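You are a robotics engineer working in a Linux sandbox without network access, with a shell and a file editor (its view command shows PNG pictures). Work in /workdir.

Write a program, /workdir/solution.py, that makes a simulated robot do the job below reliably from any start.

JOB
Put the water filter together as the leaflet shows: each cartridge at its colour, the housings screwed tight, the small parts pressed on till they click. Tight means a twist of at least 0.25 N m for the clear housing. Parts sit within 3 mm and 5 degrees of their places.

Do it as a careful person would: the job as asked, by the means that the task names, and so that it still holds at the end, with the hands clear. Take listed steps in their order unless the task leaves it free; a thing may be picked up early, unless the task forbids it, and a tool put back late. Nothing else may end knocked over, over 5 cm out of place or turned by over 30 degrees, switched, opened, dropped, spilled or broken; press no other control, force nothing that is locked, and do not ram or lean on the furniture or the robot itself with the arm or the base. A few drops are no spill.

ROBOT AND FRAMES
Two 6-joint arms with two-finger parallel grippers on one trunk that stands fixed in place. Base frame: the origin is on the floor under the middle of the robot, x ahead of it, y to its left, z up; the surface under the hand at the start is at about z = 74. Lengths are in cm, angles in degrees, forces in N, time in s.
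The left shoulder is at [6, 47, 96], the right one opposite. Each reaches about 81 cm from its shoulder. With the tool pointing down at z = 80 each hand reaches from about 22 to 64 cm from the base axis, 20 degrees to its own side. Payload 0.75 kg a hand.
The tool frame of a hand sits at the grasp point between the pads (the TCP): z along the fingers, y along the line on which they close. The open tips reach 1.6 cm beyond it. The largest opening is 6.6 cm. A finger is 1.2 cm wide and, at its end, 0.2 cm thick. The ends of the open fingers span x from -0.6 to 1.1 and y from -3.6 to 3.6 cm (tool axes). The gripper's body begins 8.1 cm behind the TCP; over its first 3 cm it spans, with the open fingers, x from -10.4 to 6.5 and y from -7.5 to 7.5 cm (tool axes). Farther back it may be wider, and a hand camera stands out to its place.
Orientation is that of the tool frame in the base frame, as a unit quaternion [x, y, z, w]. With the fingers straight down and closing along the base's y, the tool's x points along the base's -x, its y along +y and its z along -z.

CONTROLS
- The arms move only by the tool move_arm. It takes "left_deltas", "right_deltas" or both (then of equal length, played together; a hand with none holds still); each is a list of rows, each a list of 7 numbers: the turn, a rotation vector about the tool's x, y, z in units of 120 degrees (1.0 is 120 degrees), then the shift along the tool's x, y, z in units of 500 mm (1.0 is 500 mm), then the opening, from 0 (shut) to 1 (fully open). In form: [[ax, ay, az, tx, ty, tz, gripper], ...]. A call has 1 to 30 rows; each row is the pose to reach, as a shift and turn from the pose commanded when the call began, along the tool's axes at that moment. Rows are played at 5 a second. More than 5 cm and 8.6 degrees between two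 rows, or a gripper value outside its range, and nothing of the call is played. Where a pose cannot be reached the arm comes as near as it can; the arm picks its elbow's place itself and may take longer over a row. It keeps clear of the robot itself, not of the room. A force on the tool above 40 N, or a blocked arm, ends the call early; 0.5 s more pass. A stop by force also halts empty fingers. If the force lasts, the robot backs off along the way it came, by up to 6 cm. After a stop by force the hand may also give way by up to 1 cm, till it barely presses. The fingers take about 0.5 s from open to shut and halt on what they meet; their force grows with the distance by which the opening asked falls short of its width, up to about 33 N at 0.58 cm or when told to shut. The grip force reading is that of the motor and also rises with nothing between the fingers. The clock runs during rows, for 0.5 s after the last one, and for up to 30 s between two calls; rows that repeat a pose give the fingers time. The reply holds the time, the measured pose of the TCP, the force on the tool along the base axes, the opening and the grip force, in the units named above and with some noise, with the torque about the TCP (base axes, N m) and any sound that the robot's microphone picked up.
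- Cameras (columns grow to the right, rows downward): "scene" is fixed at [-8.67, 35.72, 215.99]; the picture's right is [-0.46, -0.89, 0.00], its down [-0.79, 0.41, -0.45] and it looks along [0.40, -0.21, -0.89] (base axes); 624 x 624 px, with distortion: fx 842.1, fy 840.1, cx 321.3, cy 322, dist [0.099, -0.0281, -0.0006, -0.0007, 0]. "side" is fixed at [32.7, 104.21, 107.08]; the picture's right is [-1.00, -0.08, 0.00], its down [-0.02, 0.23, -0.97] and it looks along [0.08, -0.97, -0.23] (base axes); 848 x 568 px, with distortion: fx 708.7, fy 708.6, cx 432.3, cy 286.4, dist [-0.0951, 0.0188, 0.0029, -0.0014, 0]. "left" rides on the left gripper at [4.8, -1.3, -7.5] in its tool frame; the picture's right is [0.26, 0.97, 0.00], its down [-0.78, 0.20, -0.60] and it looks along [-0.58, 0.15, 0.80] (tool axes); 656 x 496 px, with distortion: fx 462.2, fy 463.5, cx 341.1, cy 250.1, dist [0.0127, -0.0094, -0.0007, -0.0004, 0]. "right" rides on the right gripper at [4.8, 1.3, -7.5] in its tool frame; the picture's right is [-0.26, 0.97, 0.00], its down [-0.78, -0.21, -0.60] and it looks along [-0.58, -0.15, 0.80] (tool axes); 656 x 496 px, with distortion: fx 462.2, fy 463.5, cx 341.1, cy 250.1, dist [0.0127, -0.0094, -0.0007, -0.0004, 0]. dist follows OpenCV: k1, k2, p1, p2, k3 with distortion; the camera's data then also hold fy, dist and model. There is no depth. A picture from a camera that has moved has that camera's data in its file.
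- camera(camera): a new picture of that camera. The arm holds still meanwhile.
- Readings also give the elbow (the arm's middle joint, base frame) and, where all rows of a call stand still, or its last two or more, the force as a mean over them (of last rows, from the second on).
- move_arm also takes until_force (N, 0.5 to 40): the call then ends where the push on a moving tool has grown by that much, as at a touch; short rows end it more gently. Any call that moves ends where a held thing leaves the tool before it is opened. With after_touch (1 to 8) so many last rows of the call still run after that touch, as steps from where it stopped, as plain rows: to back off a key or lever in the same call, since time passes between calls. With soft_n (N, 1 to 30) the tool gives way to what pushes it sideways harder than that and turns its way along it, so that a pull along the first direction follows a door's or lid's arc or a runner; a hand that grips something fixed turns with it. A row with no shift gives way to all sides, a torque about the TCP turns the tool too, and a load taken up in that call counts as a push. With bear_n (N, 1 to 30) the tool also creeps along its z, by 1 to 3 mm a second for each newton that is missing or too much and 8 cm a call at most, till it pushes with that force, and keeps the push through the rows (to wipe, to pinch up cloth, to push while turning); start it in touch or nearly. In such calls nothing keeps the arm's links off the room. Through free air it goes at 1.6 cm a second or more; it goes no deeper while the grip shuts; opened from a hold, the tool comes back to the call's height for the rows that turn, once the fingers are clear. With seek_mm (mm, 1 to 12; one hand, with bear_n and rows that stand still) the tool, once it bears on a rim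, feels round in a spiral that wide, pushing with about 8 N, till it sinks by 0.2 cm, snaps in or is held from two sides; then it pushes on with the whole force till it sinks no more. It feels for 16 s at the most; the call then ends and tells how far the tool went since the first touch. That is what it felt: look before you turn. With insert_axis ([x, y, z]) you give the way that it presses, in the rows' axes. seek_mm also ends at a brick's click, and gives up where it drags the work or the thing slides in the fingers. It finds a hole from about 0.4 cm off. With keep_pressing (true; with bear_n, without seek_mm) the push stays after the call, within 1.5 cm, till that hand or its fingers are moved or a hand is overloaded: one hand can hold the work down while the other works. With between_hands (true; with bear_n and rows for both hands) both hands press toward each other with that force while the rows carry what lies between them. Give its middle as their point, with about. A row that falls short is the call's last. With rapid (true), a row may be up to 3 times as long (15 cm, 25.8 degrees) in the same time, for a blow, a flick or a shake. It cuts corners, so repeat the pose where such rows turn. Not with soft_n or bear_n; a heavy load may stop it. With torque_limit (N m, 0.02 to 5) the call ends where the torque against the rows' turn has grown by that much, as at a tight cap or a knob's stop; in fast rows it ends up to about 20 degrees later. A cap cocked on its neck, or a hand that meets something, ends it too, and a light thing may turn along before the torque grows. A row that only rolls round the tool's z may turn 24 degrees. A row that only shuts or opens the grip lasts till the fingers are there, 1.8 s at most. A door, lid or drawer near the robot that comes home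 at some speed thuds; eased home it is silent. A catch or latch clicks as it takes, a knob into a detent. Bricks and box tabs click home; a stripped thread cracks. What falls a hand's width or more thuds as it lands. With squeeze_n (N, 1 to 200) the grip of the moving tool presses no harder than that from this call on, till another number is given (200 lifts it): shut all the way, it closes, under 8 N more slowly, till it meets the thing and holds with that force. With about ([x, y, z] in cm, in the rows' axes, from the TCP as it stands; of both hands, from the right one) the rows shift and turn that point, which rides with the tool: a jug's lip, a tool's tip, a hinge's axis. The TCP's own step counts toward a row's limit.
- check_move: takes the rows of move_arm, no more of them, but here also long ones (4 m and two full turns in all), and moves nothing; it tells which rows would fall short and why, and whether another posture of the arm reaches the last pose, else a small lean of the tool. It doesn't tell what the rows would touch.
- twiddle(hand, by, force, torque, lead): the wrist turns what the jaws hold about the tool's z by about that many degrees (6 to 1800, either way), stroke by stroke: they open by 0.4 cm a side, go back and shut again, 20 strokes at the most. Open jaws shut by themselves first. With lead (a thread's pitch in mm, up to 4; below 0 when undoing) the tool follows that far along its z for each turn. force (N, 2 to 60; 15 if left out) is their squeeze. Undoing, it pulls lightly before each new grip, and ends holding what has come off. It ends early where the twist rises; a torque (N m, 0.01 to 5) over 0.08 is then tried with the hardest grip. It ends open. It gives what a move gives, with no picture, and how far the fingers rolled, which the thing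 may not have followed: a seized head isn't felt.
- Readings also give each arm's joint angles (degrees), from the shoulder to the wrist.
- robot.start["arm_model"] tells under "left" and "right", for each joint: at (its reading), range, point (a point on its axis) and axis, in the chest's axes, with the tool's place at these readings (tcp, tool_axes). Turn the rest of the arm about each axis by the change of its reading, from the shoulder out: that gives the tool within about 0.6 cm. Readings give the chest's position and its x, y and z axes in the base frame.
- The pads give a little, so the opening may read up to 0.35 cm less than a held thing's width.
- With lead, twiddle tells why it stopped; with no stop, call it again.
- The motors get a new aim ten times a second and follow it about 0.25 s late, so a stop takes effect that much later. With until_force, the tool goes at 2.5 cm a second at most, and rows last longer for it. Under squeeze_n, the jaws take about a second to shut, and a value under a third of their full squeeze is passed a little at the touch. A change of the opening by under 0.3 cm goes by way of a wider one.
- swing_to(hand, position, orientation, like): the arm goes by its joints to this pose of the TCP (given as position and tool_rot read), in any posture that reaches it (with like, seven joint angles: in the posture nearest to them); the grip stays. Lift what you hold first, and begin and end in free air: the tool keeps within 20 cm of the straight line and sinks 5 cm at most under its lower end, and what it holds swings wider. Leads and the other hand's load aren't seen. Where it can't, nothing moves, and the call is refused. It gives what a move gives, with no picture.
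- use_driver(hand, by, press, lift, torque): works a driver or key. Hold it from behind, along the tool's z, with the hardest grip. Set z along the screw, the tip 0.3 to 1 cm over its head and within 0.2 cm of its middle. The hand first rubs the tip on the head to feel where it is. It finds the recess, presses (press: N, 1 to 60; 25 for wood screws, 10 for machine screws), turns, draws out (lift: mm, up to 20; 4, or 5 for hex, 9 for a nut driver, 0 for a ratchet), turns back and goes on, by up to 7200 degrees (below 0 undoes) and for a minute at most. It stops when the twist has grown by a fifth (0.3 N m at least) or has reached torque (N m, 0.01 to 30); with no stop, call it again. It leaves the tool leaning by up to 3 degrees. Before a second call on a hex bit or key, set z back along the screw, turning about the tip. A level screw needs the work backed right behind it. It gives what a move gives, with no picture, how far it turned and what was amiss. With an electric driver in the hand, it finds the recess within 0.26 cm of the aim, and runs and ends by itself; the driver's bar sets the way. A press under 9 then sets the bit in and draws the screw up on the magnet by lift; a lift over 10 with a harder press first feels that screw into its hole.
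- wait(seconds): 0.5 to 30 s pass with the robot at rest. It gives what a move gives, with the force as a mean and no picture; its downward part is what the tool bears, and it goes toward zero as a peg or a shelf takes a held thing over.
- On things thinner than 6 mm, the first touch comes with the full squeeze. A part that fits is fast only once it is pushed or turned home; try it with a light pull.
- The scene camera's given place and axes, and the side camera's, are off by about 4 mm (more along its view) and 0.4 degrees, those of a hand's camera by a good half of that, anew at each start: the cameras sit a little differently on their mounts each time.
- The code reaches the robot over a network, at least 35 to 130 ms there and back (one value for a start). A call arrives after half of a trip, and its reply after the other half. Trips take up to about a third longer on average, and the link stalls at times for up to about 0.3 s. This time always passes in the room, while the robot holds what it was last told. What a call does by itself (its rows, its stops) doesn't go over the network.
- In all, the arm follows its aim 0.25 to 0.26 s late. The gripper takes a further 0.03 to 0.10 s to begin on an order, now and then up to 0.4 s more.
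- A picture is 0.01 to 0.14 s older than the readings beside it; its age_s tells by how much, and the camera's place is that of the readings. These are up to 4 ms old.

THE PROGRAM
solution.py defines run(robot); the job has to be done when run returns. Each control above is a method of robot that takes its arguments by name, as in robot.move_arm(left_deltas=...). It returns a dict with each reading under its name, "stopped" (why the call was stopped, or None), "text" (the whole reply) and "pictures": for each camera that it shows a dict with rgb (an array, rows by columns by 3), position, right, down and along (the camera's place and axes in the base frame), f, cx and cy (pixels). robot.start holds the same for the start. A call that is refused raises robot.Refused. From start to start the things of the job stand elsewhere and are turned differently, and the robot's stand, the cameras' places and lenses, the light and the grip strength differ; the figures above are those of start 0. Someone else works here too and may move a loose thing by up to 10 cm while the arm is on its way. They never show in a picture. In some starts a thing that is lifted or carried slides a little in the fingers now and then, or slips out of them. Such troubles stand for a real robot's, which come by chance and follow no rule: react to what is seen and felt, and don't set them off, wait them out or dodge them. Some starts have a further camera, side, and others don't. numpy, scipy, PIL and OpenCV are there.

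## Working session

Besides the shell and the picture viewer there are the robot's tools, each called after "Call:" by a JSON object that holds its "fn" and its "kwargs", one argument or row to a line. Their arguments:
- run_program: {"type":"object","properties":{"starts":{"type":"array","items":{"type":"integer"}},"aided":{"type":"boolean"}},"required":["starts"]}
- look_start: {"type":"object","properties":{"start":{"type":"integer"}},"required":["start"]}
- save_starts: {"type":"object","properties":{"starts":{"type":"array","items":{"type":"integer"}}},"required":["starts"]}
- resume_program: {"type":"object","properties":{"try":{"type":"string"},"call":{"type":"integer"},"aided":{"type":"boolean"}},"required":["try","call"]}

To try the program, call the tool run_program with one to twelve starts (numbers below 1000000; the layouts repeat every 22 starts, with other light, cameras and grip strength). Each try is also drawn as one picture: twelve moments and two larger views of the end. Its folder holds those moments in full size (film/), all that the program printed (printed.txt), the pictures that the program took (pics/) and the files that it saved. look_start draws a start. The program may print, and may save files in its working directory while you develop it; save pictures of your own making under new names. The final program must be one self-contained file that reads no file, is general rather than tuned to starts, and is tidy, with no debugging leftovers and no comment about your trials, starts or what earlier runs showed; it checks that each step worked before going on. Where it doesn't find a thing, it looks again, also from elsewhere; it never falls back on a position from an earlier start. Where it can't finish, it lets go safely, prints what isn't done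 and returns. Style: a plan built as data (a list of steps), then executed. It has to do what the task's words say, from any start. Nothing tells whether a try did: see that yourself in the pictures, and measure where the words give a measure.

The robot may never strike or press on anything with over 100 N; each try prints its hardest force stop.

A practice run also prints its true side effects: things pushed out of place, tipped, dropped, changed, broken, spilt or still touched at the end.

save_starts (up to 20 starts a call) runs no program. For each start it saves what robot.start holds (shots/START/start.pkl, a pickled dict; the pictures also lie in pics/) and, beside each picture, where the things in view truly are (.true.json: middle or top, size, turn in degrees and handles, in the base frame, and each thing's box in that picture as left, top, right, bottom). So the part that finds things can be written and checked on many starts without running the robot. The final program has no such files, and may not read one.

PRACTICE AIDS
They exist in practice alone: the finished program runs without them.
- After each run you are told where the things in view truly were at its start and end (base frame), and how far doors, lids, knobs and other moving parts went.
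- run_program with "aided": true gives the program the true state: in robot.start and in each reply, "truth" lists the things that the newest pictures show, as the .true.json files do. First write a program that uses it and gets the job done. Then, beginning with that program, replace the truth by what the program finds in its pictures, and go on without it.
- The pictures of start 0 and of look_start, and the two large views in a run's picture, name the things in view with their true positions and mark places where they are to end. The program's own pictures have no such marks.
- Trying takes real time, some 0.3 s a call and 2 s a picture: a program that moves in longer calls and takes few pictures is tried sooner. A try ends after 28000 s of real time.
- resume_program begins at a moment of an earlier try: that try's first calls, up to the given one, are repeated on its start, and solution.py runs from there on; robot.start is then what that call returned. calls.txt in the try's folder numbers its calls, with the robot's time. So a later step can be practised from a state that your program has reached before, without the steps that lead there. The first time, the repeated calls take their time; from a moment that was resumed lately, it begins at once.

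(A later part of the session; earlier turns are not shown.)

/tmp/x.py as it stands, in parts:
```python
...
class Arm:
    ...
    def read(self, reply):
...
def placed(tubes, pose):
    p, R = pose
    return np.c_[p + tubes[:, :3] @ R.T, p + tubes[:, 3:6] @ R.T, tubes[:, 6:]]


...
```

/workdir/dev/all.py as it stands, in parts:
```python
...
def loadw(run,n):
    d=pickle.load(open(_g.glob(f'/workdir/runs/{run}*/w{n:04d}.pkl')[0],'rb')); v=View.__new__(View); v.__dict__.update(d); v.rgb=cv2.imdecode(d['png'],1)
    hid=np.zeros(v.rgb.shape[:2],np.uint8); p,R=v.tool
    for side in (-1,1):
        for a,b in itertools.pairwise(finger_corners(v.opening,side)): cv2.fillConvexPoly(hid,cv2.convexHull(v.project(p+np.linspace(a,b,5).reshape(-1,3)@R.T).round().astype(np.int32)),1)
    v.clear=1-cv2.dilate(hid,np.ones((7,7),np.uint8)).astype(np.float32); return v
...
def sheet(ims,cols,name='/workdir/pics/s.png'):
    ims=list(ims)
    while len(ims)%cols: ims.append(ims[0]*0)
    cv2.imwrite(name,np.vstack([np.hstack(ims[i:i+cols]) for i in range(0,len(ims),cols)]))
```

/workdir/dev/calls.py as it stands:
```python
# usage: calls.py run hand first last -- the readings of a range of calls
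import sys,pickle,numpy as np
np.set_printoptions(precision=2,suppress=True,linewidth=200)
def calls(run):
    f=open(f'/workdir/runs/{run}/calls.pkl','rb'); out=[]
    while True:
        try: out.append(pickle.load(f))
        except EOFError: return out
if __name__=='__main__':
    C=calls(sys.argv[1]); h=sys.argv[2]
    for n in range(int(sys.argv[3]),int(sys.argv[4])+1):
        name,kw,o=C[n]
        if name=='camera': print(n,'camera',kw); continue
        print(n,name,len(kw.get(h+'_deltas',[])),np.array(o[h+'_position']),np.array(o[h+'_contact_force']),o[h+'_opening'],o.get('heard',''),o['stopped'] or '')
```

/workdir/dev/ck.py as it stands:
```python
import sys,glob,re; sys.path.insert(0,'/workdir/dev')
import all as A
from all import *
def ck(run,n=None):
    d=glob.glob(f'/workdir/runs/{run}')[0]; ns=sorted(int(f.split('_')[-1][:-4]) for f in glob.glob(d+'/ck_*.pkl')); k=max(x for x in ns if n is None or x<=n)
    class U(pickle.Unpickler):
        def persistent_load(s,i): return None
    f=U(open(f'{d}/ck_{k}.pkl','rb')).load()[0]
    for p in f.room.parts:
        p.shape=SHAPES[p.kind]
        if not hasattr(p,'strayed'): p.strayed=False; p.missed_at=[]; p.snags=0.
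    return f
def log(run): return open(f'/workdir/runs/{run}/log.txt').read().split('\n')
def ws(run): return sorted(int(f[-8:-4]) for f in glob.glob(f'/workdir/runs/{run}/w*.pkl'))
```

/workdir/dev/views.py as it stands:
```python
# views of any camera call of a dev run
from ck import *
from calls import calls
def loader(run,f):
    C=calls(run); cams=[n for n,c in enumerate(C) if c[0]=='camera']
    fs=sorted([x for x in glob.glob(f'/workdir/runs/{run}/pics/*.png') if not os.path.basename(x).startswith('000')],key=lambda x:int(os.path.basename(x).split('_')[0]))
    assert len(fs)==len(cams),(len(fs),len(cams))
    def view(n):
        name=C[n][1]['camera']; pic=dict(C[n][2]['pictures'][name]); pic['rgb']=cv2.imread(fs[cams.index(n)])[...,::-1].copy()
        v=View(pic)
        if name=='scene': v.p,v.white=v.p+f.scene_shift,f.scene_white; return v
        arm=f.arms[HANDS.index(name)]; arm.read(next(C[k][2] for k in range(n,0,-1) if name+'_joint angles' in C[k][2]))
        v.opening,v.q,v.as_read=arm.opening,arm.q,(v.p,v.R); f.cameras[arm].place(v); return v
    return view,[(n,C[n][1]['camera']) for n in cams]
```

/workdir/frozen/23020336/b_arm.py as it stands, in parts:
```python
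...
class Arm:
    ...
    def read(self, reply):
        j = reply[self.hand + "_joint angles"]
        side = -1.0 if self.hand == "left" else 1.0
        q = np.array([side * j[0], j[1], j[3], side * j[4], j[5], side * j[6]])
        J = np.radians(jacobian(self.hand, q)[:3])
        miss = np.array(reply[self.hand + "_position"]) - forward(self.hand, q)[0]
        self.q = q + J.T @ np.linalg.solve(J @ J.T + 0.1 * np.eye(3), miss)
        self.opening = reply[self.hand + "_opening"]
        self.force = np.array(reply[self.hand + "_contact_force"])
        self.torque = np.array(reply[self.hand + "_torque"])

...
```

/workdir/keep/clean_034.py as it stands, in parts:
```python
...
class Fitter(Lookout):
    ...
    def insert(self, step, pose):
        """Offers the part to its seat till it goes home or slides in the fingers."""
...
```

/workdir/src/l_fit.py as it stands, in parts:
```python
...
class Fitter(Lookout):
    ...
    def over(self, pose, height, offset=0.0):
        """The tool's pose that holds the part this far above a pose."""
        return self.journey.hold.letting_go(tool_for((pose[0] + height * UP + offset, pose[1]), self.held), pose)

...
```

```bash
cd /workdir; ls runs/035_start201/v04[0-4]*seated* runs/035_start222/v04[2-6]*seated*; python - <<'E'
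import cv2,glob,numpy as np
fs=sorted(glob.glob('/workdir/runs/035_start201/v04[0-4]*seated*'))[:4]+sorted(glob.glob('/workdir/runs/035_start222/v04[2-6]*seated*'))[:4]
ims=[cv2.resize(cv2.imread(f),(492,372)) for f in fs]
cv2.imwrite('/workdir/pics/s.png',np.vstack([np.hstack(ims[:4]),np.hstack(ims[4:])]))
E
sed -n '/checkpoint 365/,/checkpoint 6/p' runs/035_start201/log.txt | cut -c1-160 | sed -n 18,60p; cat runs/035_start201/printed.txt
```

```text
runs/035_start201/v0402_seated.jpg
runs/035_start201/v0404_seated.jpg
runs/035_start201/v0443_seated.jpg
runs/035_start201/v0445_seated.jpg
runs/035_start222/v0431_seated.jpg
runs/035_start222/v0433_seated.jpg
runs/035_start222/v0462_seated.jpg
runs/035_start222/v0464_seated.jpg
 404 base [-0.04 -0.05 -0.01] 0.22 0.62
 404 seated clear housing [0.08 -0.03 -0.06] [-0.11 -0.03 -0.00] 0.62 0.56
 404 turning range 4.50 right 7.20 41 (70 10)
 408 stroke True 59 [-0.03 -0.01 -0.03] [57.13 -1.23 85.03] [-3.00 -4.10 3.70] [-0.02 -0.07 0.11] 5.47
 413 stroke True 59 [-0.17 0.02 -0.08] [57.15 -1.24 84.98] [-4.10 -4.30 3.70] [0.02 -0.09 0.11] 5.47
 418 stroke True 59 [-0.10 0.08 0.00] [57.13 -1.21 84.92] [-4.10 -5.10 3.20] [-0.01 -0.07 0.15] 5.50
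 423 stroke True 59 [-0.04 0.04 0.07] [57.17 -1.17 84.87] [-4.00 -5.20 4.90] [-0.07 -0.08 0.16] 5.43
 428 stroke True 59 [-0.17 -0.04 -0.06] [57.22 -1.16 84.81] [-3.50 -4.90 3.60] [-0.06 -0.07 0.09] 5.51
 433 stroke True 60 [-0.07 -0.06 -0.05] [57.26 -1.18 84.76] [-3.40 -4.80 3.50] [-0.05 -0.11 0.10] 5.47
 438 stroke True 60 [-0.02 -0.03 -0.01] [57.21 -1.19 84.70] [-2.80 -3.00 4.60] [-0.10 -0.06 0.04] 5.47
 445 base [0.02 -0.02 -0.01] -0.02 0.65
 445 seated clear housing [0.09 -0.11 -0.05] [-0.04 -0.02 0.00] 0.59 0.56
== checkpoint 445 t=680.3 real=1144 ('housing', 'clear', (-3.5, 2.5), 0) mem=307 cpu=97
 445 pick clear housing [53.88 -14.30 73.86] right 8.50 55 110 3.98 True
 447 locate clear housing [-0.07 -0.09 -0.02] [-0.00 0.00 -0.00] 0.68 0.73 1.00
 448 room to grasp 2.94
 451 locate clear housing [-0.05 -0.02 0.09] [0.00 0.00 0.00] 0.66 0.51 0.49
 451 room to grasp 3.00
 453 come to grasp [-0.02 0.05 0.02] [0.46 0.47 -0.14]
 454 at grasp [-0.02 0.05 0.02] [0.46 0.47 -0.14] [-0.60 -0.50 0.70] 1.00
 455 closed 5.43 5.56 [-0.03 0.04 0.02] [0.39 0.43 -0.08]
 457 in hand [-0.03 -0.02 0.13] [-0.00 0.00 0.00] 0.41 1
 457 next stop 1.32 [57.22 7.26 78.87] True
 460 in hand [0.04 -0.00 0.05] [-0.00 0.00 0.00] 0.47 1
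 466 offer [0.00 0.00 0.00] [0.12 0.08 7.47] 7.85 [0.50 0.60 1.70]
 470 press 2 [-0.02 0.07 -0.11] [6.60 6.60 0.60] 
 471 in hand [-0.03 -0.01 0.08] [0.00 0.00 -0.00] 0.48 1
 471 home? [0.05 0.13 -0.13] [0.00 -0.00 1.00]
 478 base [0.02 0.06 0.02] -0.22 0.64
 478 seated clear housing [-0.01 0.00 0.85] [-0.18 0.07 -0.00] 0.61 0.62
 478 turning range 3.21 left 7.20 34 (360 280)
 483 base [-0.05 0.02 0.11] -0.20 0.65
 487 stroke True 79 [0.05 0.14 -0.08] [57.16 7.37 86.05] [-2.50 -0.20 6.30] [-0.15 0.28 0.08] 5.47
 492 stroke True 80 [0.01 0.05 -0.11] [57.21 7.36 85.98] [-1.80 -0.50 4.60] [-0.23 0.09 0.12] 5.48
 497 stroke True 79 [0.01 0.06 -0.08] [57.21 7.36 85.90] [-2.20 -0.30 7.40] [-0.18 0.35 0.03] 5.43
 502 stroke True 80 [-0.00 0.08 -0.12] [57.23 7.35 85.83] [-2.70 0.00 6.70] [-0.17 0.21 0.08] 5.48
 507 stroke True 79 [0.01 -0.03 -0.05] [57.24 7.35 85.76] [-2.40 0.70 6.90] [-0.30 0.16 0.07] 5.42
 514 base [-0.01 -0.03 0.00] 0.01 0.65
 514 seated clear housing [0.00 -0.01 0.55] [-0.13 0.20 -0.00] 0.64 0.53
 514 turning range 3.20 left 7.20 34 (360 280)
 518 stroke True 80 [0.09 0.05 -0.04] [57.16 7.33 85.75] [-5.10 3.50 2.70] [0.18 0.19 0.04] 5.50
 523 stroke True 79 [0.01 0.06 -0.08] [57.22 7.32 85.68] [-5.80 2.30 3.10] [-0.16 -0.01 0.10] 5.47
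 528 stroke True 80 [-0.01 0.04 -0.10] [57.23 7.30 85.61] [-3.10 1.70 1.40] [-0.20 -0.01 0.11] 5.48
Trying again: the blue end cap is not where it was.
Trying again: the green elbow sits amiss.
```

View /workdir/pics/s.png

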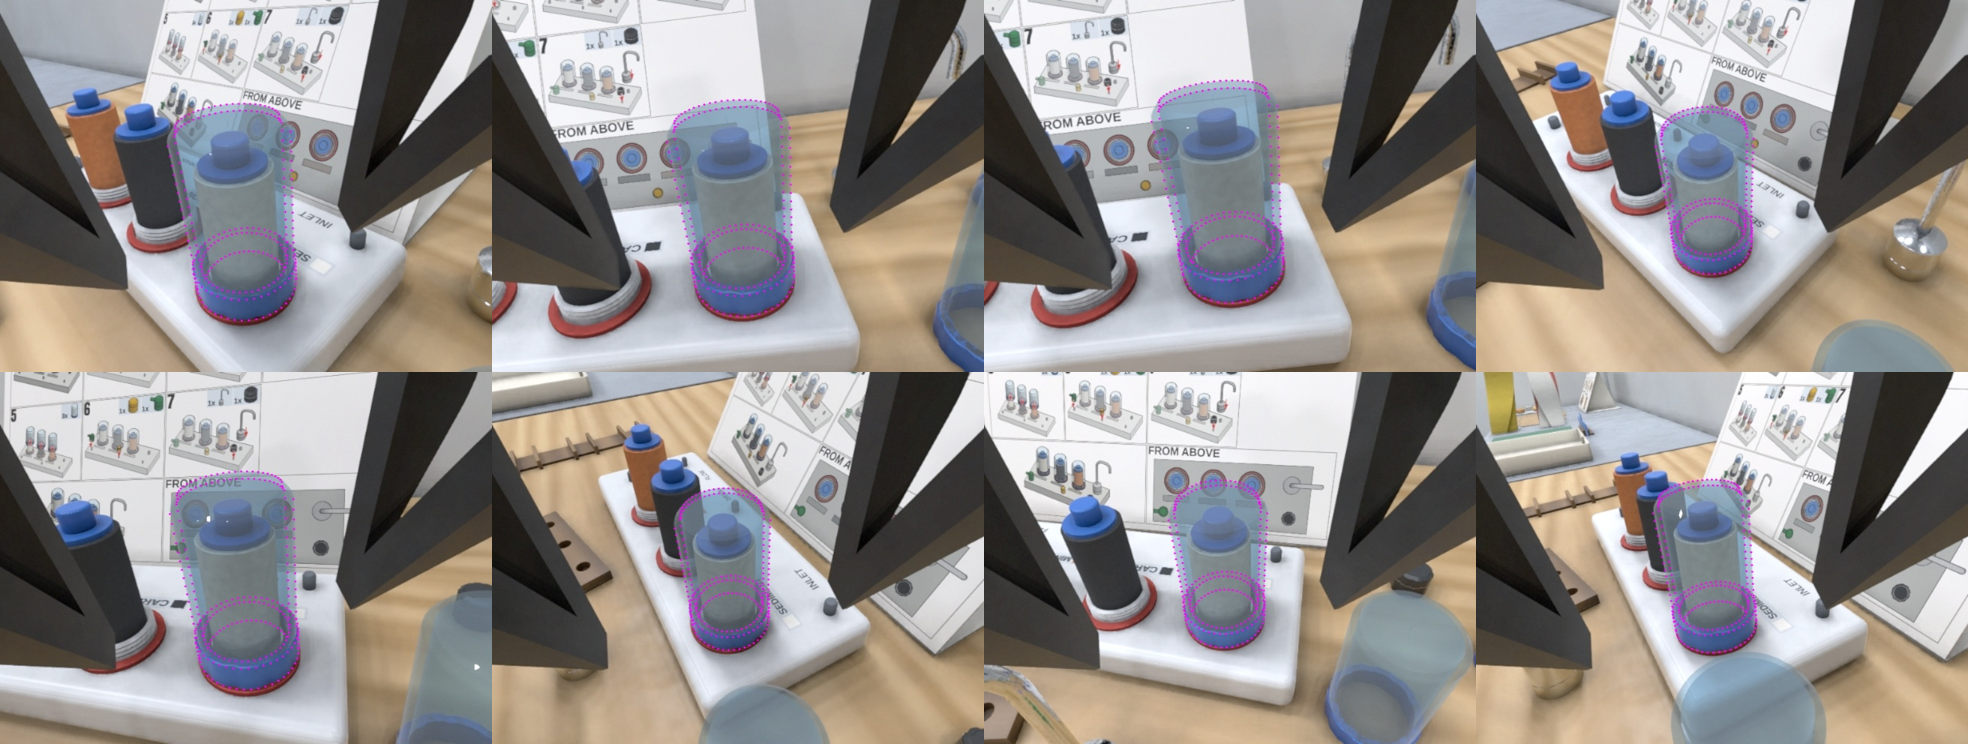

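```bash
cd /workdir; ls runs | sed 's/_.*//' | sort | uniq -c | tr '\n' ' '; echo; head -5 runs/034_start152/calls.txt; grep -c "" runs/034_start152/calls.txt; grep -n "torque" runs/034_start152/calls.txt | head -5; python - <<'E'
import glob,re
rows=[]
for r in sorted(glob.glob('/workdir/runs/0[23]*/log.txt')):
    L=open(r).read().split('\n'); cur=None
    for l in L:
        if l.startswith('== checkpoint') or l.startswith('== end'):
            if cur and cur['h']: rows.append(cur)
            cur=dict(run=r.split('/')[-2],h=[],stops=0,home=None,press=None,n=l.split()[2],offers=0) if "'housing'" in l else None
        elif cur:
            if 'seated clear' in l: cur['h'].append(float(re.findall(r'\[([^\]]*)\]',l)[0].split()[2]))
            if ' stroke False' in l: cur['stops']+=1
            if ' offer ' in l: cur['offers']+=1
            if 'home?' in l: cur['home']=l[11:]
            if ' press ' in l: cur['press']=l[11:]
print(len(rows))
for c in rows:
    if c['stops']<2 or c['h'][0]<0.7: print(c)
E
```

```text
      1 002       1 004       1 005       1 006       1 007       1 008       3 009       2 010       1 011       5 012       1 013       1 014       1 015       1 016       1 017       1 018       1 019       1 020       1 021       1 022       1 023       2 024       2 025       1 026       1 027      10 028      10 029      10 030       1 031      10 032      10 033      10 034      10 035      10 036 
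1 1.9 s swing_to
2 3.8 s swing_to
3 3.9 s camera
4 6.6 s move_arm
5 6.7 s camera
969
197
{'run': '027_start1', 'h': [0.6, 0.26, 0.06], 'stops': 2, 'home': '[0.15 -0.06 0.02] [-0.03 0.01 1.00]', 'press': '2 [-0.01 0.01 -0.24] [2.00 -0.90 3.50] ', 'n': '572', 'offers': 3}
{'run': '027_start1', 'h': [0.59, 0.24, 0.05], 'stops': 2, 'home': '[0.06 0.02 -0.11] [0.00 -0.01 1.00]', 'press': '2 [0.10 0.06 -0.07] [4.40 4.00 5.10] ', 'n': '761', 'offers': 1}
{'run': '027_start1', 'h': [0.58, 0.23, 0.04], 'stops': 2, 'home': '[-0.08 0.04 -0.07] [0.00 -0.00 1.00]', 'press': '2 [-0.04 0.00 -0.08] [1.10 -1.30 6.00] ', 'n': '894', 'offers': 1}
{'run': '030_start97', 'h': [-0.09, -0.1], 'stops': 0, 'home': '[-0.01 -0.07 -0.08] [0.00 0.00 1.00]', 'press': '2 [-0.03 -0.09 -0.08] [1.10 -0.80 3.30] ', 'n': '560', 'offers': 1}
{'run': '035_start201', 'h': [-0.06, -0.05], 'stops': 0, 'home': '[-0.13 -0.12 -0.06] [0.00 0.00 1.00]', 'press': '2 [-0.10 -0.09 -0.06] [-2.30 -1.80 5.20] ', 'n': '365', 'offers': 1}
{'run': '035_start222', 'h': [0.02, 0.08], 'stops': 0, 'home': '[-0.11 -0.07 -0.01] [0.00 0.00 1.00]', 'press': '2 [-0.06 -0.06 -0.01] [-2.30 -1.70 6.30] ', 'n': '394', 'offers': 1}
```

```bash
cd /workdir; python - <<'E'
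import glob,re,itertools
for r in sorted(glob.glob('/workdir/runs/03[2-6]*/calls.txt')):
    L=[l.split() for l in open(r) if l.strip()]
    runs=[]; 
    for k,g in itertools.groupby(L,key=lambda l:l[3]):
        g=list(g)
        if k=='move_arm' and len(g)>=11 and float(g[-1][1])-float(g[0][1])>0: runs.append((int(g[0][0]),len(g)))
    print(r.split('/')[-2],[f'{a}:{b}' for a,b in runs if b>=14 and a>330])
E
cat > /tmp/t.py <<'E'
from views import *
rows=[]
for r in sorted(glob.glob('/workdir/runs/03[0-6]*/calls.pkl')):
    run=r.split('/')[-2]; L=log(run); C=None
    for i,l in enumerate(L):
        if 'home?' in l and any('press 2 ' in x for x in L[i-3:i]):
            nxt=[x for x in L[i+1:i+8] if 'seated clear' in x]
            if not nxt: continue
            C=C or calls(run); n=int(l[:4]); hand=C[n][1]['camera']
            home=np.array(re.findall(r'\[([^\]]*)\]',l)[0].split(),float); h=float(re.findall(r'\[([^\]]*)\]',nxt[0])[0].split()[2])
            z=[C[k][2][hand+'_position'][2] for k in (n-2,n-1,n+1,n+2)]; F=[C[k][2][hand+'_contact_force'][2] for k in (n-2,n-1,n+1,n+2)]
            rows.append((h,run,n,hand,home,np.array(z)-z[1],np.array(F),[C[k][2].get('heard') for k in range(n-3,n+4) if C[k][2].get('heard')]))
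rows.sort(key=lambda r:-r[4][2])
for r in rows: 
    if r[0]<0.7 or rows.index(r)<25 or rows.index(r)%8==0: print(rows.index(r),'***' if r[0]<0.7 else '   ',*r)
E
dev/py /tmp/t.py
```

```text
032_start110 ['394:53', '450:38', '491:33', '566:33', '602:33', '638:28', '727:28', '758:28', '789:23']
032_start111 ['461:38', '502:38', '543:33', '686:28', '717:33', '753:28', '855:28', '886:28', '917:23']
032_start116 ['379:38', '420:38', '461:33', '553:33', '589:33', '625:28', '709:28', '740:28', '771:23']
032_start117 ['496:53', '552:53', '608:33', '680:28', '711:33', '747:28', '818:28', '849:28', '880:23']
032_start118 ['347:38', '388:53', '444:43', '547:28', '578:28', '609:28', '700:28', '731:28', '762:23']
032_start120 ['372:33', '408:33', '444:28', '509:28', '540:28', '571:28', '661:28', '692:28', '723:23']
032_start123 ['440:38', '481:38', '522:33', '600:38', '641:38', '682:28', '776:28', '807:28', '838:28', '1012:14']
032_start124 ['570:38', '611:38', '652:43', '733:28', '764:28', '795:28', '860:28', '891:28', '922:23']
032_start125 ['559:38', '600:38', '641:28', '711:28', '742:28', '773:28', '864:28', '895:28', '926:28']
032_start127 ['375:43', '421:43', '467:38', '546:28', '577:28', '608:33', '700:28', '731:28', '762:28', '908:14']
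033_start134 ['443:28', '474:28', '505:28', '577:33', '613:38', '654:28', '742:28', '773:28', '804:23']
033_start135 ['357:38', '398:38', '439:33', '536:28', '567:28', '598:28', '692:28', '723:28', '754:23', '910:15']
033_start136 ['371:38', '412:38', '453:28', '544:28', '575:28', '606:23', '686:28', '717:28', '748:23']
033_start137 ['386:38', '432:38', '473:28', '565:28', '596:33', '632:23', '712:28', '743:28', '774:18', '839:16', '935:16']
033_start141 ['594:53', '650:53', '706:48', '793:33', '829:33', '865:28', '931:28', '962:28', '993:28']
033_start143 ['535:38', '576:38', '617:28', '709:28', '740:28', '771:23', '858:28', '889:28', '920:23']
033_start144 ['432:43', '478:43', '524:38', '623:33', '659:33', '695:28', '783:28', '814:28', '845:23']
033_start148 ['538:38', '579:38', '620:33', '697:33', '733:33', '769:28', '830:28', '861:28', '892:23']
033_start150 ['485:38', '526:38', '567:33', '659:28', '690:28', '721:23', '783:28', '814:28', '845:23']
033_start151 ['371:38', '412:38', '453:33', '546:28', '577:28', '608:23', '691:28', '722:28', '753:23']
034_start152 ['506:53', '597:28', '628:28', '659:18', '742:28', '773:28', '804:23']
034_start153 ['455:38', '496:38', '537:33', '629:28', '660:28', '691:28', '780:28', '811:28', '842:23']
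034_start154 ['374:53', '430:38', '471:33', '545:33', '581:33', '617:28', '705:28', '736:28', '767:23', '882:14']
034_start155 ['403:38', '444:38', '485:33', '563:28', '594:28', '625:28', '719:28', '750:28', '781:28']
034_start156 ['464:28', '495:38', '536:33', '613:33', '649:38', '690:28', '776:28', '807:28', '838:23', '2026:16']
034_start160 ['384:38', '425:38', '466:33', '558:33', '594:33', '630:28', '722:28', '753:28', '784:23']
034_start161 ['506:53', '562:53', '618:33', '690:28', '721:33', '757:28', '820:33', '858:28', '889:23']
034_start162 ['364:53', '420:53', '476:48', '585:28', '616:28', '647:28', '734:28', '765:28', '796:23']
034_start164 ['410:38', '451:33', '487:28', '554:28', '585:28', '616:28', '708:28', '739:28', '770:23']
034_start167 ['429:38', '470:38', '511:38', '591:38', '632:38', '673:28', '771:28', '802:28', '833:28']
035_start156 ['411:28', '442:28', '473:33', '548:33', '584:38', '625:33', '722:28', '753:28', '784:23', '946:18']
035_start157 ['413:38', '454:38', '495:33', '572:28', '603:28', '634:28', '725:28', '756:28', '787:23', '957:15']
035_start159 ['377:38', '418:38', '459:33', '556:28', '587:28', '618:23', '700:28', '731:28', '762:23', '1086:17']
035_start178 ['419:28', '450:28', '481:33', '554:33', '590:38', '631:33', '758:28', '789:28', '820:23', '1096:14', '1136:16', '1191:16', '1230:14', '1320:14']
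035_start179 ['377:38', '418:38', '459:33', '545:28', '576:28', '607:28', '699:28', '730:28', '761:23', '890:14']
035_start181 ['407:38', '453:38', '494:28', '597:28', '628:28', '659:23', '744:28', '775:28', '806:18', '997:16']
035_start200 ['470:28', '501:28', '532:33', '628:33', '664:38', '705:33']
035_start201 ['405:38', '484:28', '515:28', '546:28', '635:28', '666:28', '697:23', '855:15']
035_start203 ['399:38', '445:38', '486:33', '592:28', '623:28', '654:18', '734:28', '765:28', '796:18', '1015:18', '1057:16']
035_start222 ['434:28', '522:38', '563:38', '604:33', '698:28', '729:28', '760:23', '871:19', '930:16']
036_start223 ['381:38', '422:38', '463:33', '554:28', '585:28', '616:23', '704:28', '735:28', '766:23', '924:18']
036_start225 ['375:38', '421:38', '467:28', '562:33', '600:28', '631:23', '718:28', '749:28', '780:23', '941:17']
036_start228 ['408:38', '449:53', '505:43', '610:28', '641:28', '672:28', '762:28', '793:28', '824:23']
036_start229 ['583:38', '624:38', '665:33', '732:33', '768:33', '804:28', '875:28', '906:28', '937:23']
036_start231 ['454:38', '495:38', '536:33', '637:28', '668:28', '699:23', '788:28', '819:28', '850:23', '927:14', '960:14']
036_start233 ['418:38', '459:38', '500:33', '574:33', '610:33', '646:28', '737:28', '768:28', '799:28', '937:14']
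036_start236 ['605:38', '646:38', '687:33', '779:33', '815:33', '851:28', '921:28', '952:28', '983:23']
036_start239 ['356:43', '402:43', '448:38', '548:28', '579:28', '610:23', '695:28', '726:28', '757:23']
036_start244 ['394:28', '425:28', '456:28', '526:38', '567:38', '608:28', '697:28', '728:28', '759:23', '1025:14', '1124:14']
036_start266 ['458:28', '489:28', '520:28', '591:33', '627:38', '668:28', '756:28', '787:28', '818:23', '985:16', '1083:18']
0     0.97 033_start144 419 right [0.02 0.   0.14] [-0.01  0.   -0.03 -0.04] [1.3 5.4 1.5 0.1] []
1     0.86 033_start151 363 left [-0.01 -0.01  0.07] [ 0.02  0.   -0.01 -0.02] [ 0.8  5.5  0.1 -0.6] []
2     0.98 035_start181 589 left [-0.02  0.18  0.07] [ 0.02  0.    0.   -0.29] [1.3 5.6 2.9 0.2] []
3     0.88 032_start117 488 right [ 0.05 -0.08  0.06] [0.01 0.   0.01 0.02] [1.2 6.7 1.5 0.1] []
4     0.84 035_start157 559 right [-0.15 -0.13  0.05] [ 0.28  0.   -0.1  -0.24] [0.3 7.5 0.8 1.1] []
5     0.88 033_start134 564 right [ 0.08 -0.07  0.04] [ 0.13  0.   -0.01 -0.18] [ 0.7  5.2  3.5 -0.6] []
6     0.95 030_start106 432 right [ 0.04 -0.02  0.03] [0.09 0.   0.01 0.02] [-0.3  0.1 -4.3 -0.2] []
7     0.9 036_start225 710 left [0.03 0.01 0.03] [ 0.07  0.   -0.1  -0.06] [ 0.2  1.2  3.6 -0.4] []
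8     0.95 036_start266 578 right [-0.   -0.14  0.01] [0.   0.   0.01 0.  ] [1.3 3.8 0.8 1. ] []
9     0.9 032_start127 538 left [ 0.    0.11 -0.  ] [0.1  0.   0.   0.03] [-0.2  3.7 -0.7  0.6] []
10     0.99 030_start108 500 right [ 0.02 -0.04 -0.01] [0.16 0.   0.   0.  ] [ 1.1  3.1  1.3 -0.2] []
11     0.98 032_start118 692 left [ 0.03  0.06 -0.01] [0.01 0.   0.02 0.08] [ 4.  10.7  0.6  0.6] []
12 *** 0.02 035_start222 426 right [-0.11 -0.07 -0.01] [ 0.02  0.    0.01 -0.16] [0.5 6.3 1.8 0.1] []
13     0.93 036_start236 771 right [ 0.09 -0.   -0.01] [ 0.01  0.   -0.01 -0.03] [ 1.3  4.5  2.9 -0.8] []
14     0.96 036_start228 754 left [ 0.06  0.04 -0.02] [0.1 0.  0.  0. ] [ 0.4  3.3 -0.9  1. ] []
15     0.87 036_start229 724 right [-0.    0.07 -0.02] [ 0.01  0.    0.01 -0.04] [ 2.5  4.4 -0.5  0.6] []
16     0.82 030_start99 669 left [-0.05  0.22 -0.03] [ 0.29  0.   -0.01  0.  ] [ 0.4  4.2  1.9 -0.3] []
17     0.92 033_start143 527 left [-0.05  0.11 -0.03] [0.16 0.   0.01 0.02] [-0.2  5.1  2.1  1.3] []
18     0.91 036_start244 513 right [ 0.01 -0.01 -0.03] [ 0.03  0.    0.   -0.16] [1.8 5.2 0.8 0.4] []
19     0.92 030_start109 405 right [-0.14 -0.05 -0.04] [-0.01  0.    0.   -0.01] [1.8 2.7 1.3 0.8] []
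20     0.92 033_start148 525 right [ 0.04  0.05 -0.04] [ 0.01  0.    0.   -0.04] [ 2.1  6.5  5.6 -0.1] []
21     0.96 036_start236 592 right [ 0.01  0.07 -0.04] [0.45 0.   0.   0.03] [-0.2  1.7 -1.5  0.5] []
22     0.94 032_start124 562 right [ 0.16  0.1  -0.05] [ 0.    0.    0.   -0.02] [3.8 5.5 3.1 0. ] []
23     0.92 032_start127 367 left [ 0.19  0.01 -0.05] [ 0.08  0.   -0.01 -0.01] [ 1.7  1.4 -1.5 -0.3] []
24     0.88 032_start127 692 left [-0.06 -0.02 -0.05] [0.12 0.   0.   0.  ] [0.2 4.4 0.6 0.5] []
32     0.91 030_start92 408 left [-0.02 -0.05 -0.06] [ 0.18  0.    0.   -0.11] [ 1.2  2.  -2.6  0.5] []
36 *** -0.06 035_start201 397 right [-0.13 -0.12 -0.06] [ 0.12  0.   -0.01 -0.02] [1.  5.2 1.6 0.3] []
40     0.91 033_start144 775 left [-0.04  0.04 -0.07] [ 0.    0.    0.01 -0.04] [ 1.3  3.1 -0.3  0.5] []
48     0.95 030_start92 588 left [ 0.02 -0.1  -0.08] [ 0.12  0.    0.01 -0.02] [ 1.   5.7  0.6 -0.4] []
49 *** -0.09 030_start97 590 right [-0.01 -0.07 -0.08] [ 0.21  0.    0.01 -0.01] [-0.3  3.3  0.4  0.2] []
56     0.89 033_start150 775 right [ 0.02 -0.01 -0.08] [0.02 0.   0.01 0.03] [1.9 8.4 1.3 0.4] []
64     0.92 033_start151 683 left [-0.02 -0.01 -0.09] [0.11 0.   0.01 0.  ] [ 0.8  4.5 -0.1  0.4] []
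72     0.86 032_start118 339 left [ 0.13  0.04 -0.1 ] [0.01 0.   0.01 0.02] [2.3 7.7 0.4 0.5] []
80     0.93 036_start244 386 right [ 0.04  0.05 -0.1 ] [ 0.01  0.    0.01 -0.02] [ 0.   2.8 -2.5 -0.2] []
88     0.9 033_start143 850 left [-0.03 -0.01 -0.11] [0.31 0.   0.01 0.04] [ 0.3  4.  -0.2 -0.2] []
96     0.85 030_start91 541 right [-0.03  0.01 -0.13] [0.   0.   0.   0.06] [ 0.6  3.9 -0.9  0.5] []
104     0.87 035_start201 627 left [ 0.17 -0.03 -0.13] [0.32 0.   0.02 0.01] [ 0.5  5.2 -1.   0. ] []
112     0.84 033_start148 822 right [-0.02  0.03 -0.14] [0.12 0.   0.01 0.02] [ 1.6  6.1  0.6 -0.7] []
120     0.92 033_start143 701 left [ 0.    0.01 -0.15] [0.16 0.   0.02 0.08] [ 0.3  7.3  1.1 -0.6] []
128     0.9 035_start156 714 left [-0.    0.06 -0.16] [0.34 0.   0.01 0.  ] [-0.2  3.6 -0.1 -0.3] []
136     0.87 032_start123 592 right [ 0.03  0.03 -0.18] [ 0.02  0.    0.01 -0.08] [0.5 7.5 3.4 0. ] []
144     0.83 036_start233 405 right [ 0.11 -0.05 -0.23] [0.22 0.   0.01 0.07] [0.7 3.  1.2 0.1] []
```

```bash
cd /workdir; cat > /tmp/t.py <<'E'
from views import *
cases=[('035_start201',397),('035_start222',426),('030_start97',590),('036_start244',386),('036_start266',450),('036_start223',373)]
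ims=[]
for run,n in cases:
    n=max(k for k in ws(run) if k<=n)
    v=loadw(run,n); ims.append(over(v,[placed(placed(SHAPES['housing'],v.held),v.tool)],f'{run} {n}'))
    print(run,n,v.hand,[l for l in log(run) if l[:4].strip().isdigit() and n-12<=int(l[:4])<=n+8 and not 'turning' in l])
sheet(ims,3)
E
dev/py /tmp/t.py | sed "s/', '/\n   /g"; for a in "035_start201 right 388 400" "035_start222 right 417 429" "030_start97 right 581 593"; do dev/py dev/calls.py $a; done
```

```text
035_start201 397 right [' 387 in hand [-0.00 -0.02 0.05] [0.00 -0.00 -0.00] 0.55 1
    392 offer [0.00 0.00 0.00] [0.05 -0.10 7.51] 7.85 [0.10 -0.80 -0.10]
    396 press 2 [-0.10 -0.09 -0.06] [-2.30 -1.80 5.20] 
    397 in hand [0.03 -0.00 -0.02] [0.00 0.00 -0.00] 0.41 1
    397 home? [-0.13 -0.12 -0.06] [0.00 0.00 1.00]
    404 base [-0.04 -0.05 -0.01] 0.22 0.62
    404 seated clear housing [0.08 -0.03 -0.06] [-0.11 -0.03 -0.00] 0.62 0.56']
035_start222 426 right [' 417 in hand [0.04 -0.01 -0.02] [-0.00 0.00 0.00] 0.51 1
    420 offer [0.00 0.00 0.00] [0.05 0.03 7.20] 7.85 [0.20 1.20 0.60]
    425 press 2 [-0.06 -0.06 -0.01] [-2.30 -1.70 6.30] 
    426 in hand [0.02 0.02 -0.03] [-0.00 0.00 0.00] 0.39 1
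    426 home? [-0.11 -0.07 -0.01] [0.00 0.00 1.00]
    433 base [0.00 0.03 -0.01] 0.33 0.60
    433 seated clear housing [0.06 -0.03 0.02] [-0.61 -0.07 -0.00] 0.56 0.63']
030_start97 590 right [' 578 in hand [0.01 0.00 -0.00] [-0.00 -0.00 0.00] 0.59 1
    584 offer [0.00 0.00 0.00] [-0.11 0.03 7.30] 7.85 [0.40 0.10 0.40]
    589 press 2 [-0.03 -0.09 -0.08] [1.10 -0.80 3.30] 
    590 in hand [-0.02 -0.00 0.02] [0.00 -0.00 -0.00] 0.51 1
    590 home? [-0.01 -0.07 -0.08] [0.00 0.00 1.00]
    597 base [-0.09 0.13 0.01] -0.88 0.65
    597 seated clear housing [0.02 0.04 -0.09] [0.11 -0.08 -0.00] 0.73 0.65']
036_start244 386 right [' 374 closed 5.41 5.56 [-0.07 -0.08 0.02] [-0.44 -0.15 -0.04]
    376 in hand [0.08 -0.03 0.08] [-0.00 0.00 0.00] 0.50 1
    376 next stop 0.01 [58.35 -3.45 79.07] True
    380 in hand [-0.01 -0.01 0.01] [0.00 -0.00 -0.00] 0.54 1
    382 offer [0.00 0.00 0.00] [-0.06 -0.02 7.02] 7.85 [1.60 0.50 1.60]
    385 press 2 [0.05 0.05 -0.08] [3.30 1.50 2.80] 
    386 in hand [0.01 0.00 0.01] [0.00 0.00 -0.00] 0.41 1
    386 home? [0.04 0.05 -0.10] [-0.00 -0.00 1.00]
    393 base [-0.04 -0.05 -0.00] -0.09 0.53
    393 seated clear housing [0.02 -0.01 0.93] [-0.55 0.15 -0.00] 0.55 0.58']
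036_start266 450 right [' 438 in hand [0.00 -0.00 -0.00] [-0.00 0.00 0.00] 0.56 1
    444 offer [0.00 0.00 0.00] [-0.07 0.05 7.38] 7.85 [0.00 0.80 1.80]
    449 press 2 [0.13 -0.00 -0.08] [4.30 3.60 5.10] 
    450 in hand [0.02 -0.01 0.01] [-0.00 0.00 0.00] 0.42 1
    450 home? [0.13 -0.01 -0.10] [-0.01 -0.00 1.00]
    457 base [0.00 -0.03 0.01] -0.08 0.68
    457 seated clear housing [0.02 -0.02 0.92] [-0.12 -0.03 -0.00] 0.70 0.56']
036_start223 373 right [' 363 in hand [0.01 -0.01 0.05] [0.00 0.00 -0.00] 0.55 1
    367 offer [0.00 0.00 0.00] [0.07 0.01 7.26] 7.85 [0.70 -0.60 1.10]
    372 press 2 [-0.04 0.02 -0.06] [0.80 0.20 5.10] 
    373 in hand [0.06 0.00 -0.01] [-0.00 0.00 0.00] 0.44 1
    373 home? [-0.08 -0.02 -0.09] [0.00 -0.00 1.00]
    380 base [-0.03 -0.02 0.02] -0.04 0.74
    380 seated clear housing [0.02 0.01 0.91] [-0.21 -0.04 -0.00] 0.63 0.56']
388 move_arm 5 [57.08 -2.13 94.97] [1.2 0.3 1.6] 5.49  
389 move_arm 2 [57.06 -2.13 94.84] [ 5.1  5.3 -1.6] 5.49  
390 move_arm 2 [56.94 -1.99 94.85] [ 4.1  3.4 -1.8] 5.49  
391 move_arm 2 [56.99 -2.13 95.06] [ 0.2 -0.1 -3.1] 5.49  
392 move_arm 7 [57.02 -2.18 94.18] [ 0.1 -0.8 -0.1] 5.49  
393 move_arm 10 [57.05 -2.06 87.85] [0.9 0.1 0.6] 5.49  
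394 move_arm 2 [57.05 -2.09 87.62] [1.3 0.7 0.5] 5.49  
395 move_arm 5 [57.   -2.14 86.74] [0.3 0.8 1. ] 5.49  
396 move_arm 4 [56.94 -2.15 86.62] [-2.3 -1.8  5.2] 5.49  
397 camera {'camera': 'right'}
398 move_arm 3 [56.91 -2.17 86.61] [2.6 1.7 1.6] 5.49  
399 move_arm 1 [56.91 -2.17 86.6 ] [0.2 1.  0.3] 6.6  
400 move_arm 5 [54.9  -3.67 89.84] [ 5.3  4.1 -0.7] 6.6  
417 camera {'camera': 'right'}
418 move_arm 5 [58.23 -3.76 95.5 ] [1.2 0.  0.4] 5.44  
419 move_arm 2 [58.31 -3.9  95.41] [ 4.7  3.3 -1.5] 5.44  
420 move_arm 6 [58.4  -3.86 94.27] [0.2 1.2 0.6] 5.44  
421 move_arm 9 [58.37 -3.82 88.04] [0.7 0.8 2. ] 5.44  
422 move_arm 2 [58.43 -4.02 87.77] [-1.1 -0.4  0.6] 5.44  
423 move_arm 2 [58.35 -3.95 87.74] [-3.5 -3.3 -0.9] 5.44  
424 move_arm 4 [58.28 -3.96 87.08] [-0.1 -0.5  0.5] 5.44  
425 move_arm 4 [58.29 -3.95 87.06] [-2.3 -1.7  6.3] 5.44  
426 camera {'camera': 'right'}
427 move_arm 3 [58.28 -3.95 87.07] [-1.3  0.2  1.8] 5.44  
428 move_arm 1 [58.2  -3.96 86.9 ] [2.9 2.2 0.1] 6.59  
429 move_arm 6 [56.22 -5.66 89.91] [ 4.3  4.3 -1.4] 6.59  
581 move_arm 2 [60.59 -3.75 95.1 ] [ 3.2  2.4 -1. ] 5.43  
582 move_arm 2 [60.59 -3.74 95.15] [ 2.7  2.3 -2.5] 5.43  
583 move_arm 2 [60.6  -3.74 95.2 ] [ 1.1  1.  -2.5] 5.43  
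584 move_arm 6 [60.46 -3.69 94.21] [0.4 0.1 0.4] 5.43  
585 move_arm 10 [60.51 -3.6  88.  ] [ 0.1 -0.1  0.9] 5.43  
586 move_arm 2 [60.62 -3.74 87.81] [-2.9 -3.8 -1. ] 5.43  
587 move_arm 2 [60.57 -3.49 87.78] [-4.8 -3.4 -0.3] 5.43  
588 move_arm 5 [60.62 -3.56 87.05] [ 0.2 -0.7 -0.3] 5.43  
589 move_arm 4 [60.51 -3.65 86.84] [ 1.1 -0.8  3.3] 5.43  
590 camera {'camera': 'right'}
591 move_arm 3 [60.51 -3.67 86.85] [-2.1 -1.2  0.4] 5.43  
592 move_arm 1 [60.5  -3.7  86.83] [-3.2 -3.   0.2] 6.6  
593 move_arm 6 [58.37 -5.45 89.73] [ 4.4  3.6 -0.5] 6.6  
```

View /workdir/pics/s.png

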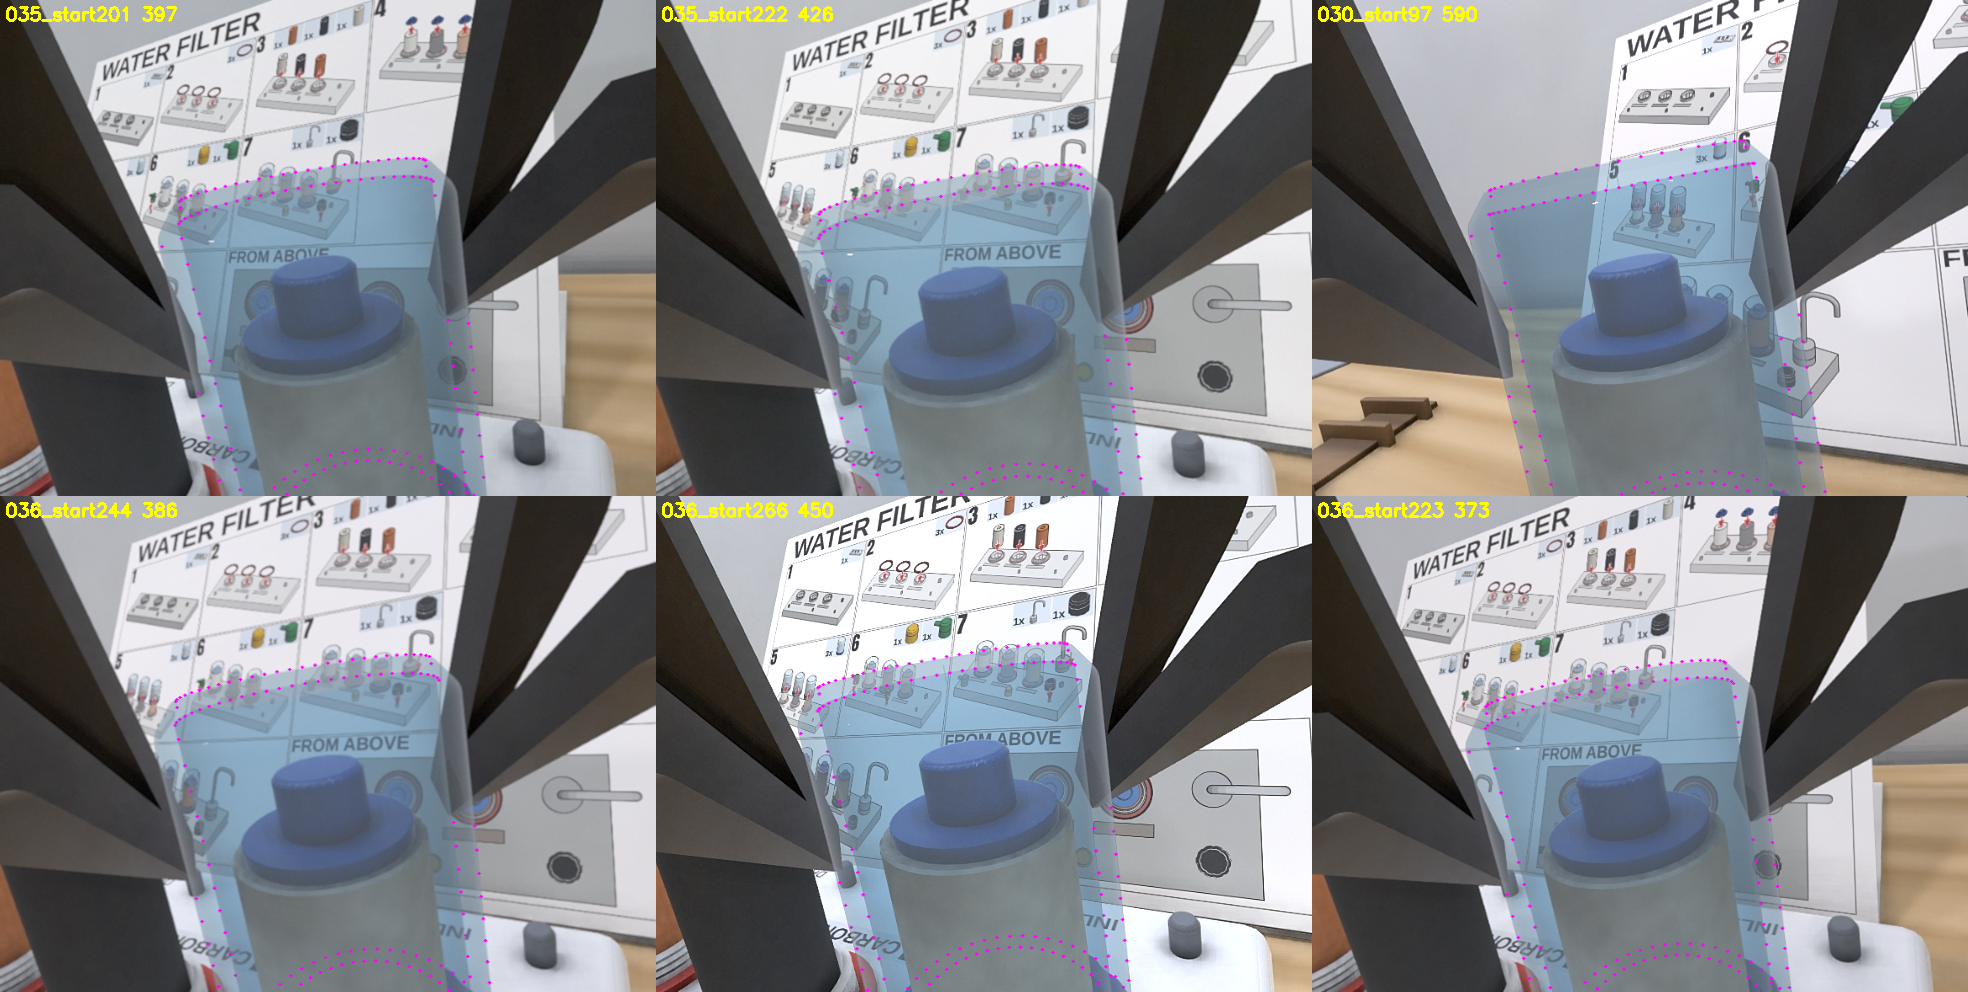

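```bash
cd /workdir; cat > solution.py <<'E'
import numpy as np
from scipy.spatial.transform import Rotation
def run(robot):
    o=robot.wait(seconds=0.5); R=Rotation.from_quat(o['right_tool_rot']).as_matrix()
    def go(d,g=0):
        o=robot.move_arm(right_deltas=[[0,0,0,*map(float,R.T@np.array(d)/50),g]]*3)
        print(d,g,o['right_position'],o['right_contact_force'],o.get('heard'),o['stopped']); return o
    print(o['right_position'],o['right_contact_force'])
    for k in range(10): go([0,0,-0.12])
    for k in range(8): go([0,0,0.15])
    go([0,0,0],1)
    robot.camera(camera='right'); robot.camera(camera='scene')
E
```

```text
(no output)
```

Call:
{"fn": "resume_program", "kwargs": {
  "try": "035_start222",
  "call": 426
}}

```text
start 222: the program ran to its end; ended at 693 s after 22 calls; force stops 0; side effects: none; picture: runs/037_start222/film.png
truly, at the start (base frame, cm): filter base middle [60.6, 8.5, 76.7], turned 92.0 degrees; red seal middle [43.5, 42.7, 75.8], turned 95.0 degrees; sediment cartridge middle [38.2, 27.2, 77.9], turned -34.0 degrees; blue end cap middle [71.7, 38.2, 75.1], turned 18.0 degrees; red seal middle [52.5, 43.5, 75.8], turned 95.0 degrees; carbon cartridge middle [49.6, 30.6, 77.9], turned 111.0 degrees; blue end cap middle [44.8, 12.8, 75.2], turned -169.0 degrees; red seal middle [61.4, 44.3, 75.8], turned 95.0 degrees; mineral cartridge middle [60.6, 32.7, 77.9], turned 157.0 degrees; blue end cap middle [43.7, -16.2, 75.1], turned -64.0 degrees; clear housing middle [48.0, -25.5, 78.8], turned -67.0 degrees; clear housing middle [55.4, -14.3, 78.8], turned 92.0 degrees; clear housing middle [61.1, -24.8, 78.8], turned -169.0 degrees; swan neck spout middle [45.2, 2.5, 81.8], turned 134.0 degrees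; flow knob middle [68.4, -18.2, 75.2], turned 112.0 degrees; green inlet elbow middle [44.2, -7.8, 75.5], turned 180.0 degrees
truly, at the end (base frame, cm): filter base middle [60.6, 8.4, 76.7], turned 92.0 degrees; red seal middle [57.9, 13.4, 77.8], turned 33.0 degrees; sediment cartridge middle [58.5, -3.6, 81.5], turned -143.0 degrees; blue end cap middle [58.1, 4.9, 85.7], turned -24.0 degrees; red seal middle [58.4, -3.7, 77.8], turned 137.0 degrees; carbon cartridge middle [58.2, 4.9, 81.5], turned -28.0 degrees; blue end cap middle [57.8, 13.4, 85.7], turned -52.0 degrees; red seal middle [58.2, 4.9, 77.8], turned 140.0 degrees; mineral cartridge middle [57.8, 13.4, 81.5], turned 139.0 degrees; blue end cap middle [58.5, -3.6, 85.7], turned 57.0 degrees; clear housing middle [58.5, -3.7, 83.7], turned 55.0 degrees; clear housing middle [55.4, -14.3, 78.8], turned 92.0 degrees; clear housing middle [61.1, -24.8, 78.8], turned -169.0 degrees; swan neck spout middle [45.2, 2.5, 81.8], turned 134.0 degrees; flow knob middle [68.4, -18.2, 75.2], turned 112.0 degrees; green inlet elbow middle [44.2, -7.6, 75.5], turned 179.0 degrees
[58.29, -3.93, 87.04] [-1.3, -1.2, 5.7]
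[0, 0, -0.12] 0 [58.29, -3.93, 87.04] [-2.0, -2.0, 6.8] None None
[0, 0, -0.12] 0 [58.3, -3.93, 87.03] [0.1, 1.1, 8.4] None None
[0, 0, -0.12] 0 [58.3, -3.93, 87.03] [0.0, -0.1, 8.1] None None
[0, 0, -0.12] 0 [58.32, -3.91, 87.03] [-0.8, -0.6, 9.3] None None
[0, 0, -0.12] 0 [58.33, -3.91, 87.02] [-1.5, -0.9, 9.5] None None
[0, 0, -0.12] 0 [58.33, -3.91, 87.03] [-2.8, -1.2, 9.2] None None
[0, 0, -0.12] 0 [58.34, -3.89, 87.02] [-3.1, -2.9, 10.4] None None
[0, 0, -0.12] 0 [58.47, -3.84, 86.95] [3.8, 4.4, 8.8] None None
[0, 0, -0.12] 0 [58.47, -3.84, 86.94] [1.3, 0.1, 9.5] None None
[0, 0, -0.12] 0 [58.48, -3.83, 86.94] [0.6, 0.4, 10.4] None None
[0, 0, 0.15] 0 [58.48, -3.83, 86.94] [-0.7, 0.6, 10.5] None None
[0, 0, 0.15] 0 [58.48, -3.83, 86.94] [0.8, -0.4, 8.8] None None
[0, 0, 0.15] 0 [58.47, -3.83, 86.94] [0.5, 0.2, 7.7] None None
[0, 0, 0.15] 0 [58.47, -3.84, 86.95] [1.7, 2.0, 6.5] None None
[0, 0, 0.15] 0 [58.46, -3.84, 86.95] [3.0, 1.8, 5.9] None None
[0, 0, 0.15] 0 [58.44, -3.85, 86.97] [4.6, 4.4, 0.8] None None
[0, 0, 0.15] 0 [58.44, -3.85, 86.97] [5.7, 5.0, 0.5] None None
[0, 0, 0.15] 0 [58.43, -3.85, 86.97] [7.1, 6.0, -0.4] None None
[0, 0, 0] 1 [58.46, -3.82, 87.03] [1.0, 0.0, 1.3] None None
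```

```bash
cd /workdir; ls keep/clean_034.py; cp solution.py /tmp/exp1.py; python - <<'E'
import sys,pickle
sys.path.insert(0,'/workdir/dev')
from calls import calls
C=calls('035_start222')
code="def run(robot):\n"
for n in (427,428,429):
    code+=f"    o=robot.{C[n][0]}(**{C[n][1]!r}); print(o['right_position'],o['right_contact_force'],o.get('heard'))\n"
open('/workdir/solution.py','w').write(code)
E
cut -c1-200 solution.py
```

```text
keep/clean_034.py
def run(robot):
    o=robot.move_arm(**{'right_deltas': [[-1.491019662956458e-05, -0.0036755844908019893, -0.00039031687024708027, -0.006242620139245587, 9.03391018355852e-05, -0.004286022229049069, 0.0], [-2.6145612
    o=robot.move_arm(**{'right_deltas': [[0.0, 0.0, 0.0, 0.0, 0.0, 0.0, 1.0]]}); print(o['right_position'],o['right_contact_force'],o.get('heard'))
    o=robot.move_arm(**{'right_deltas': [[-0.0011057605286608875, -0.011472331112908716, 0.0004229118671428516, -0.02073746336630071, 0.0003617678370729139, -0.03594161320395979, 1.0], [-0.00107677640
```

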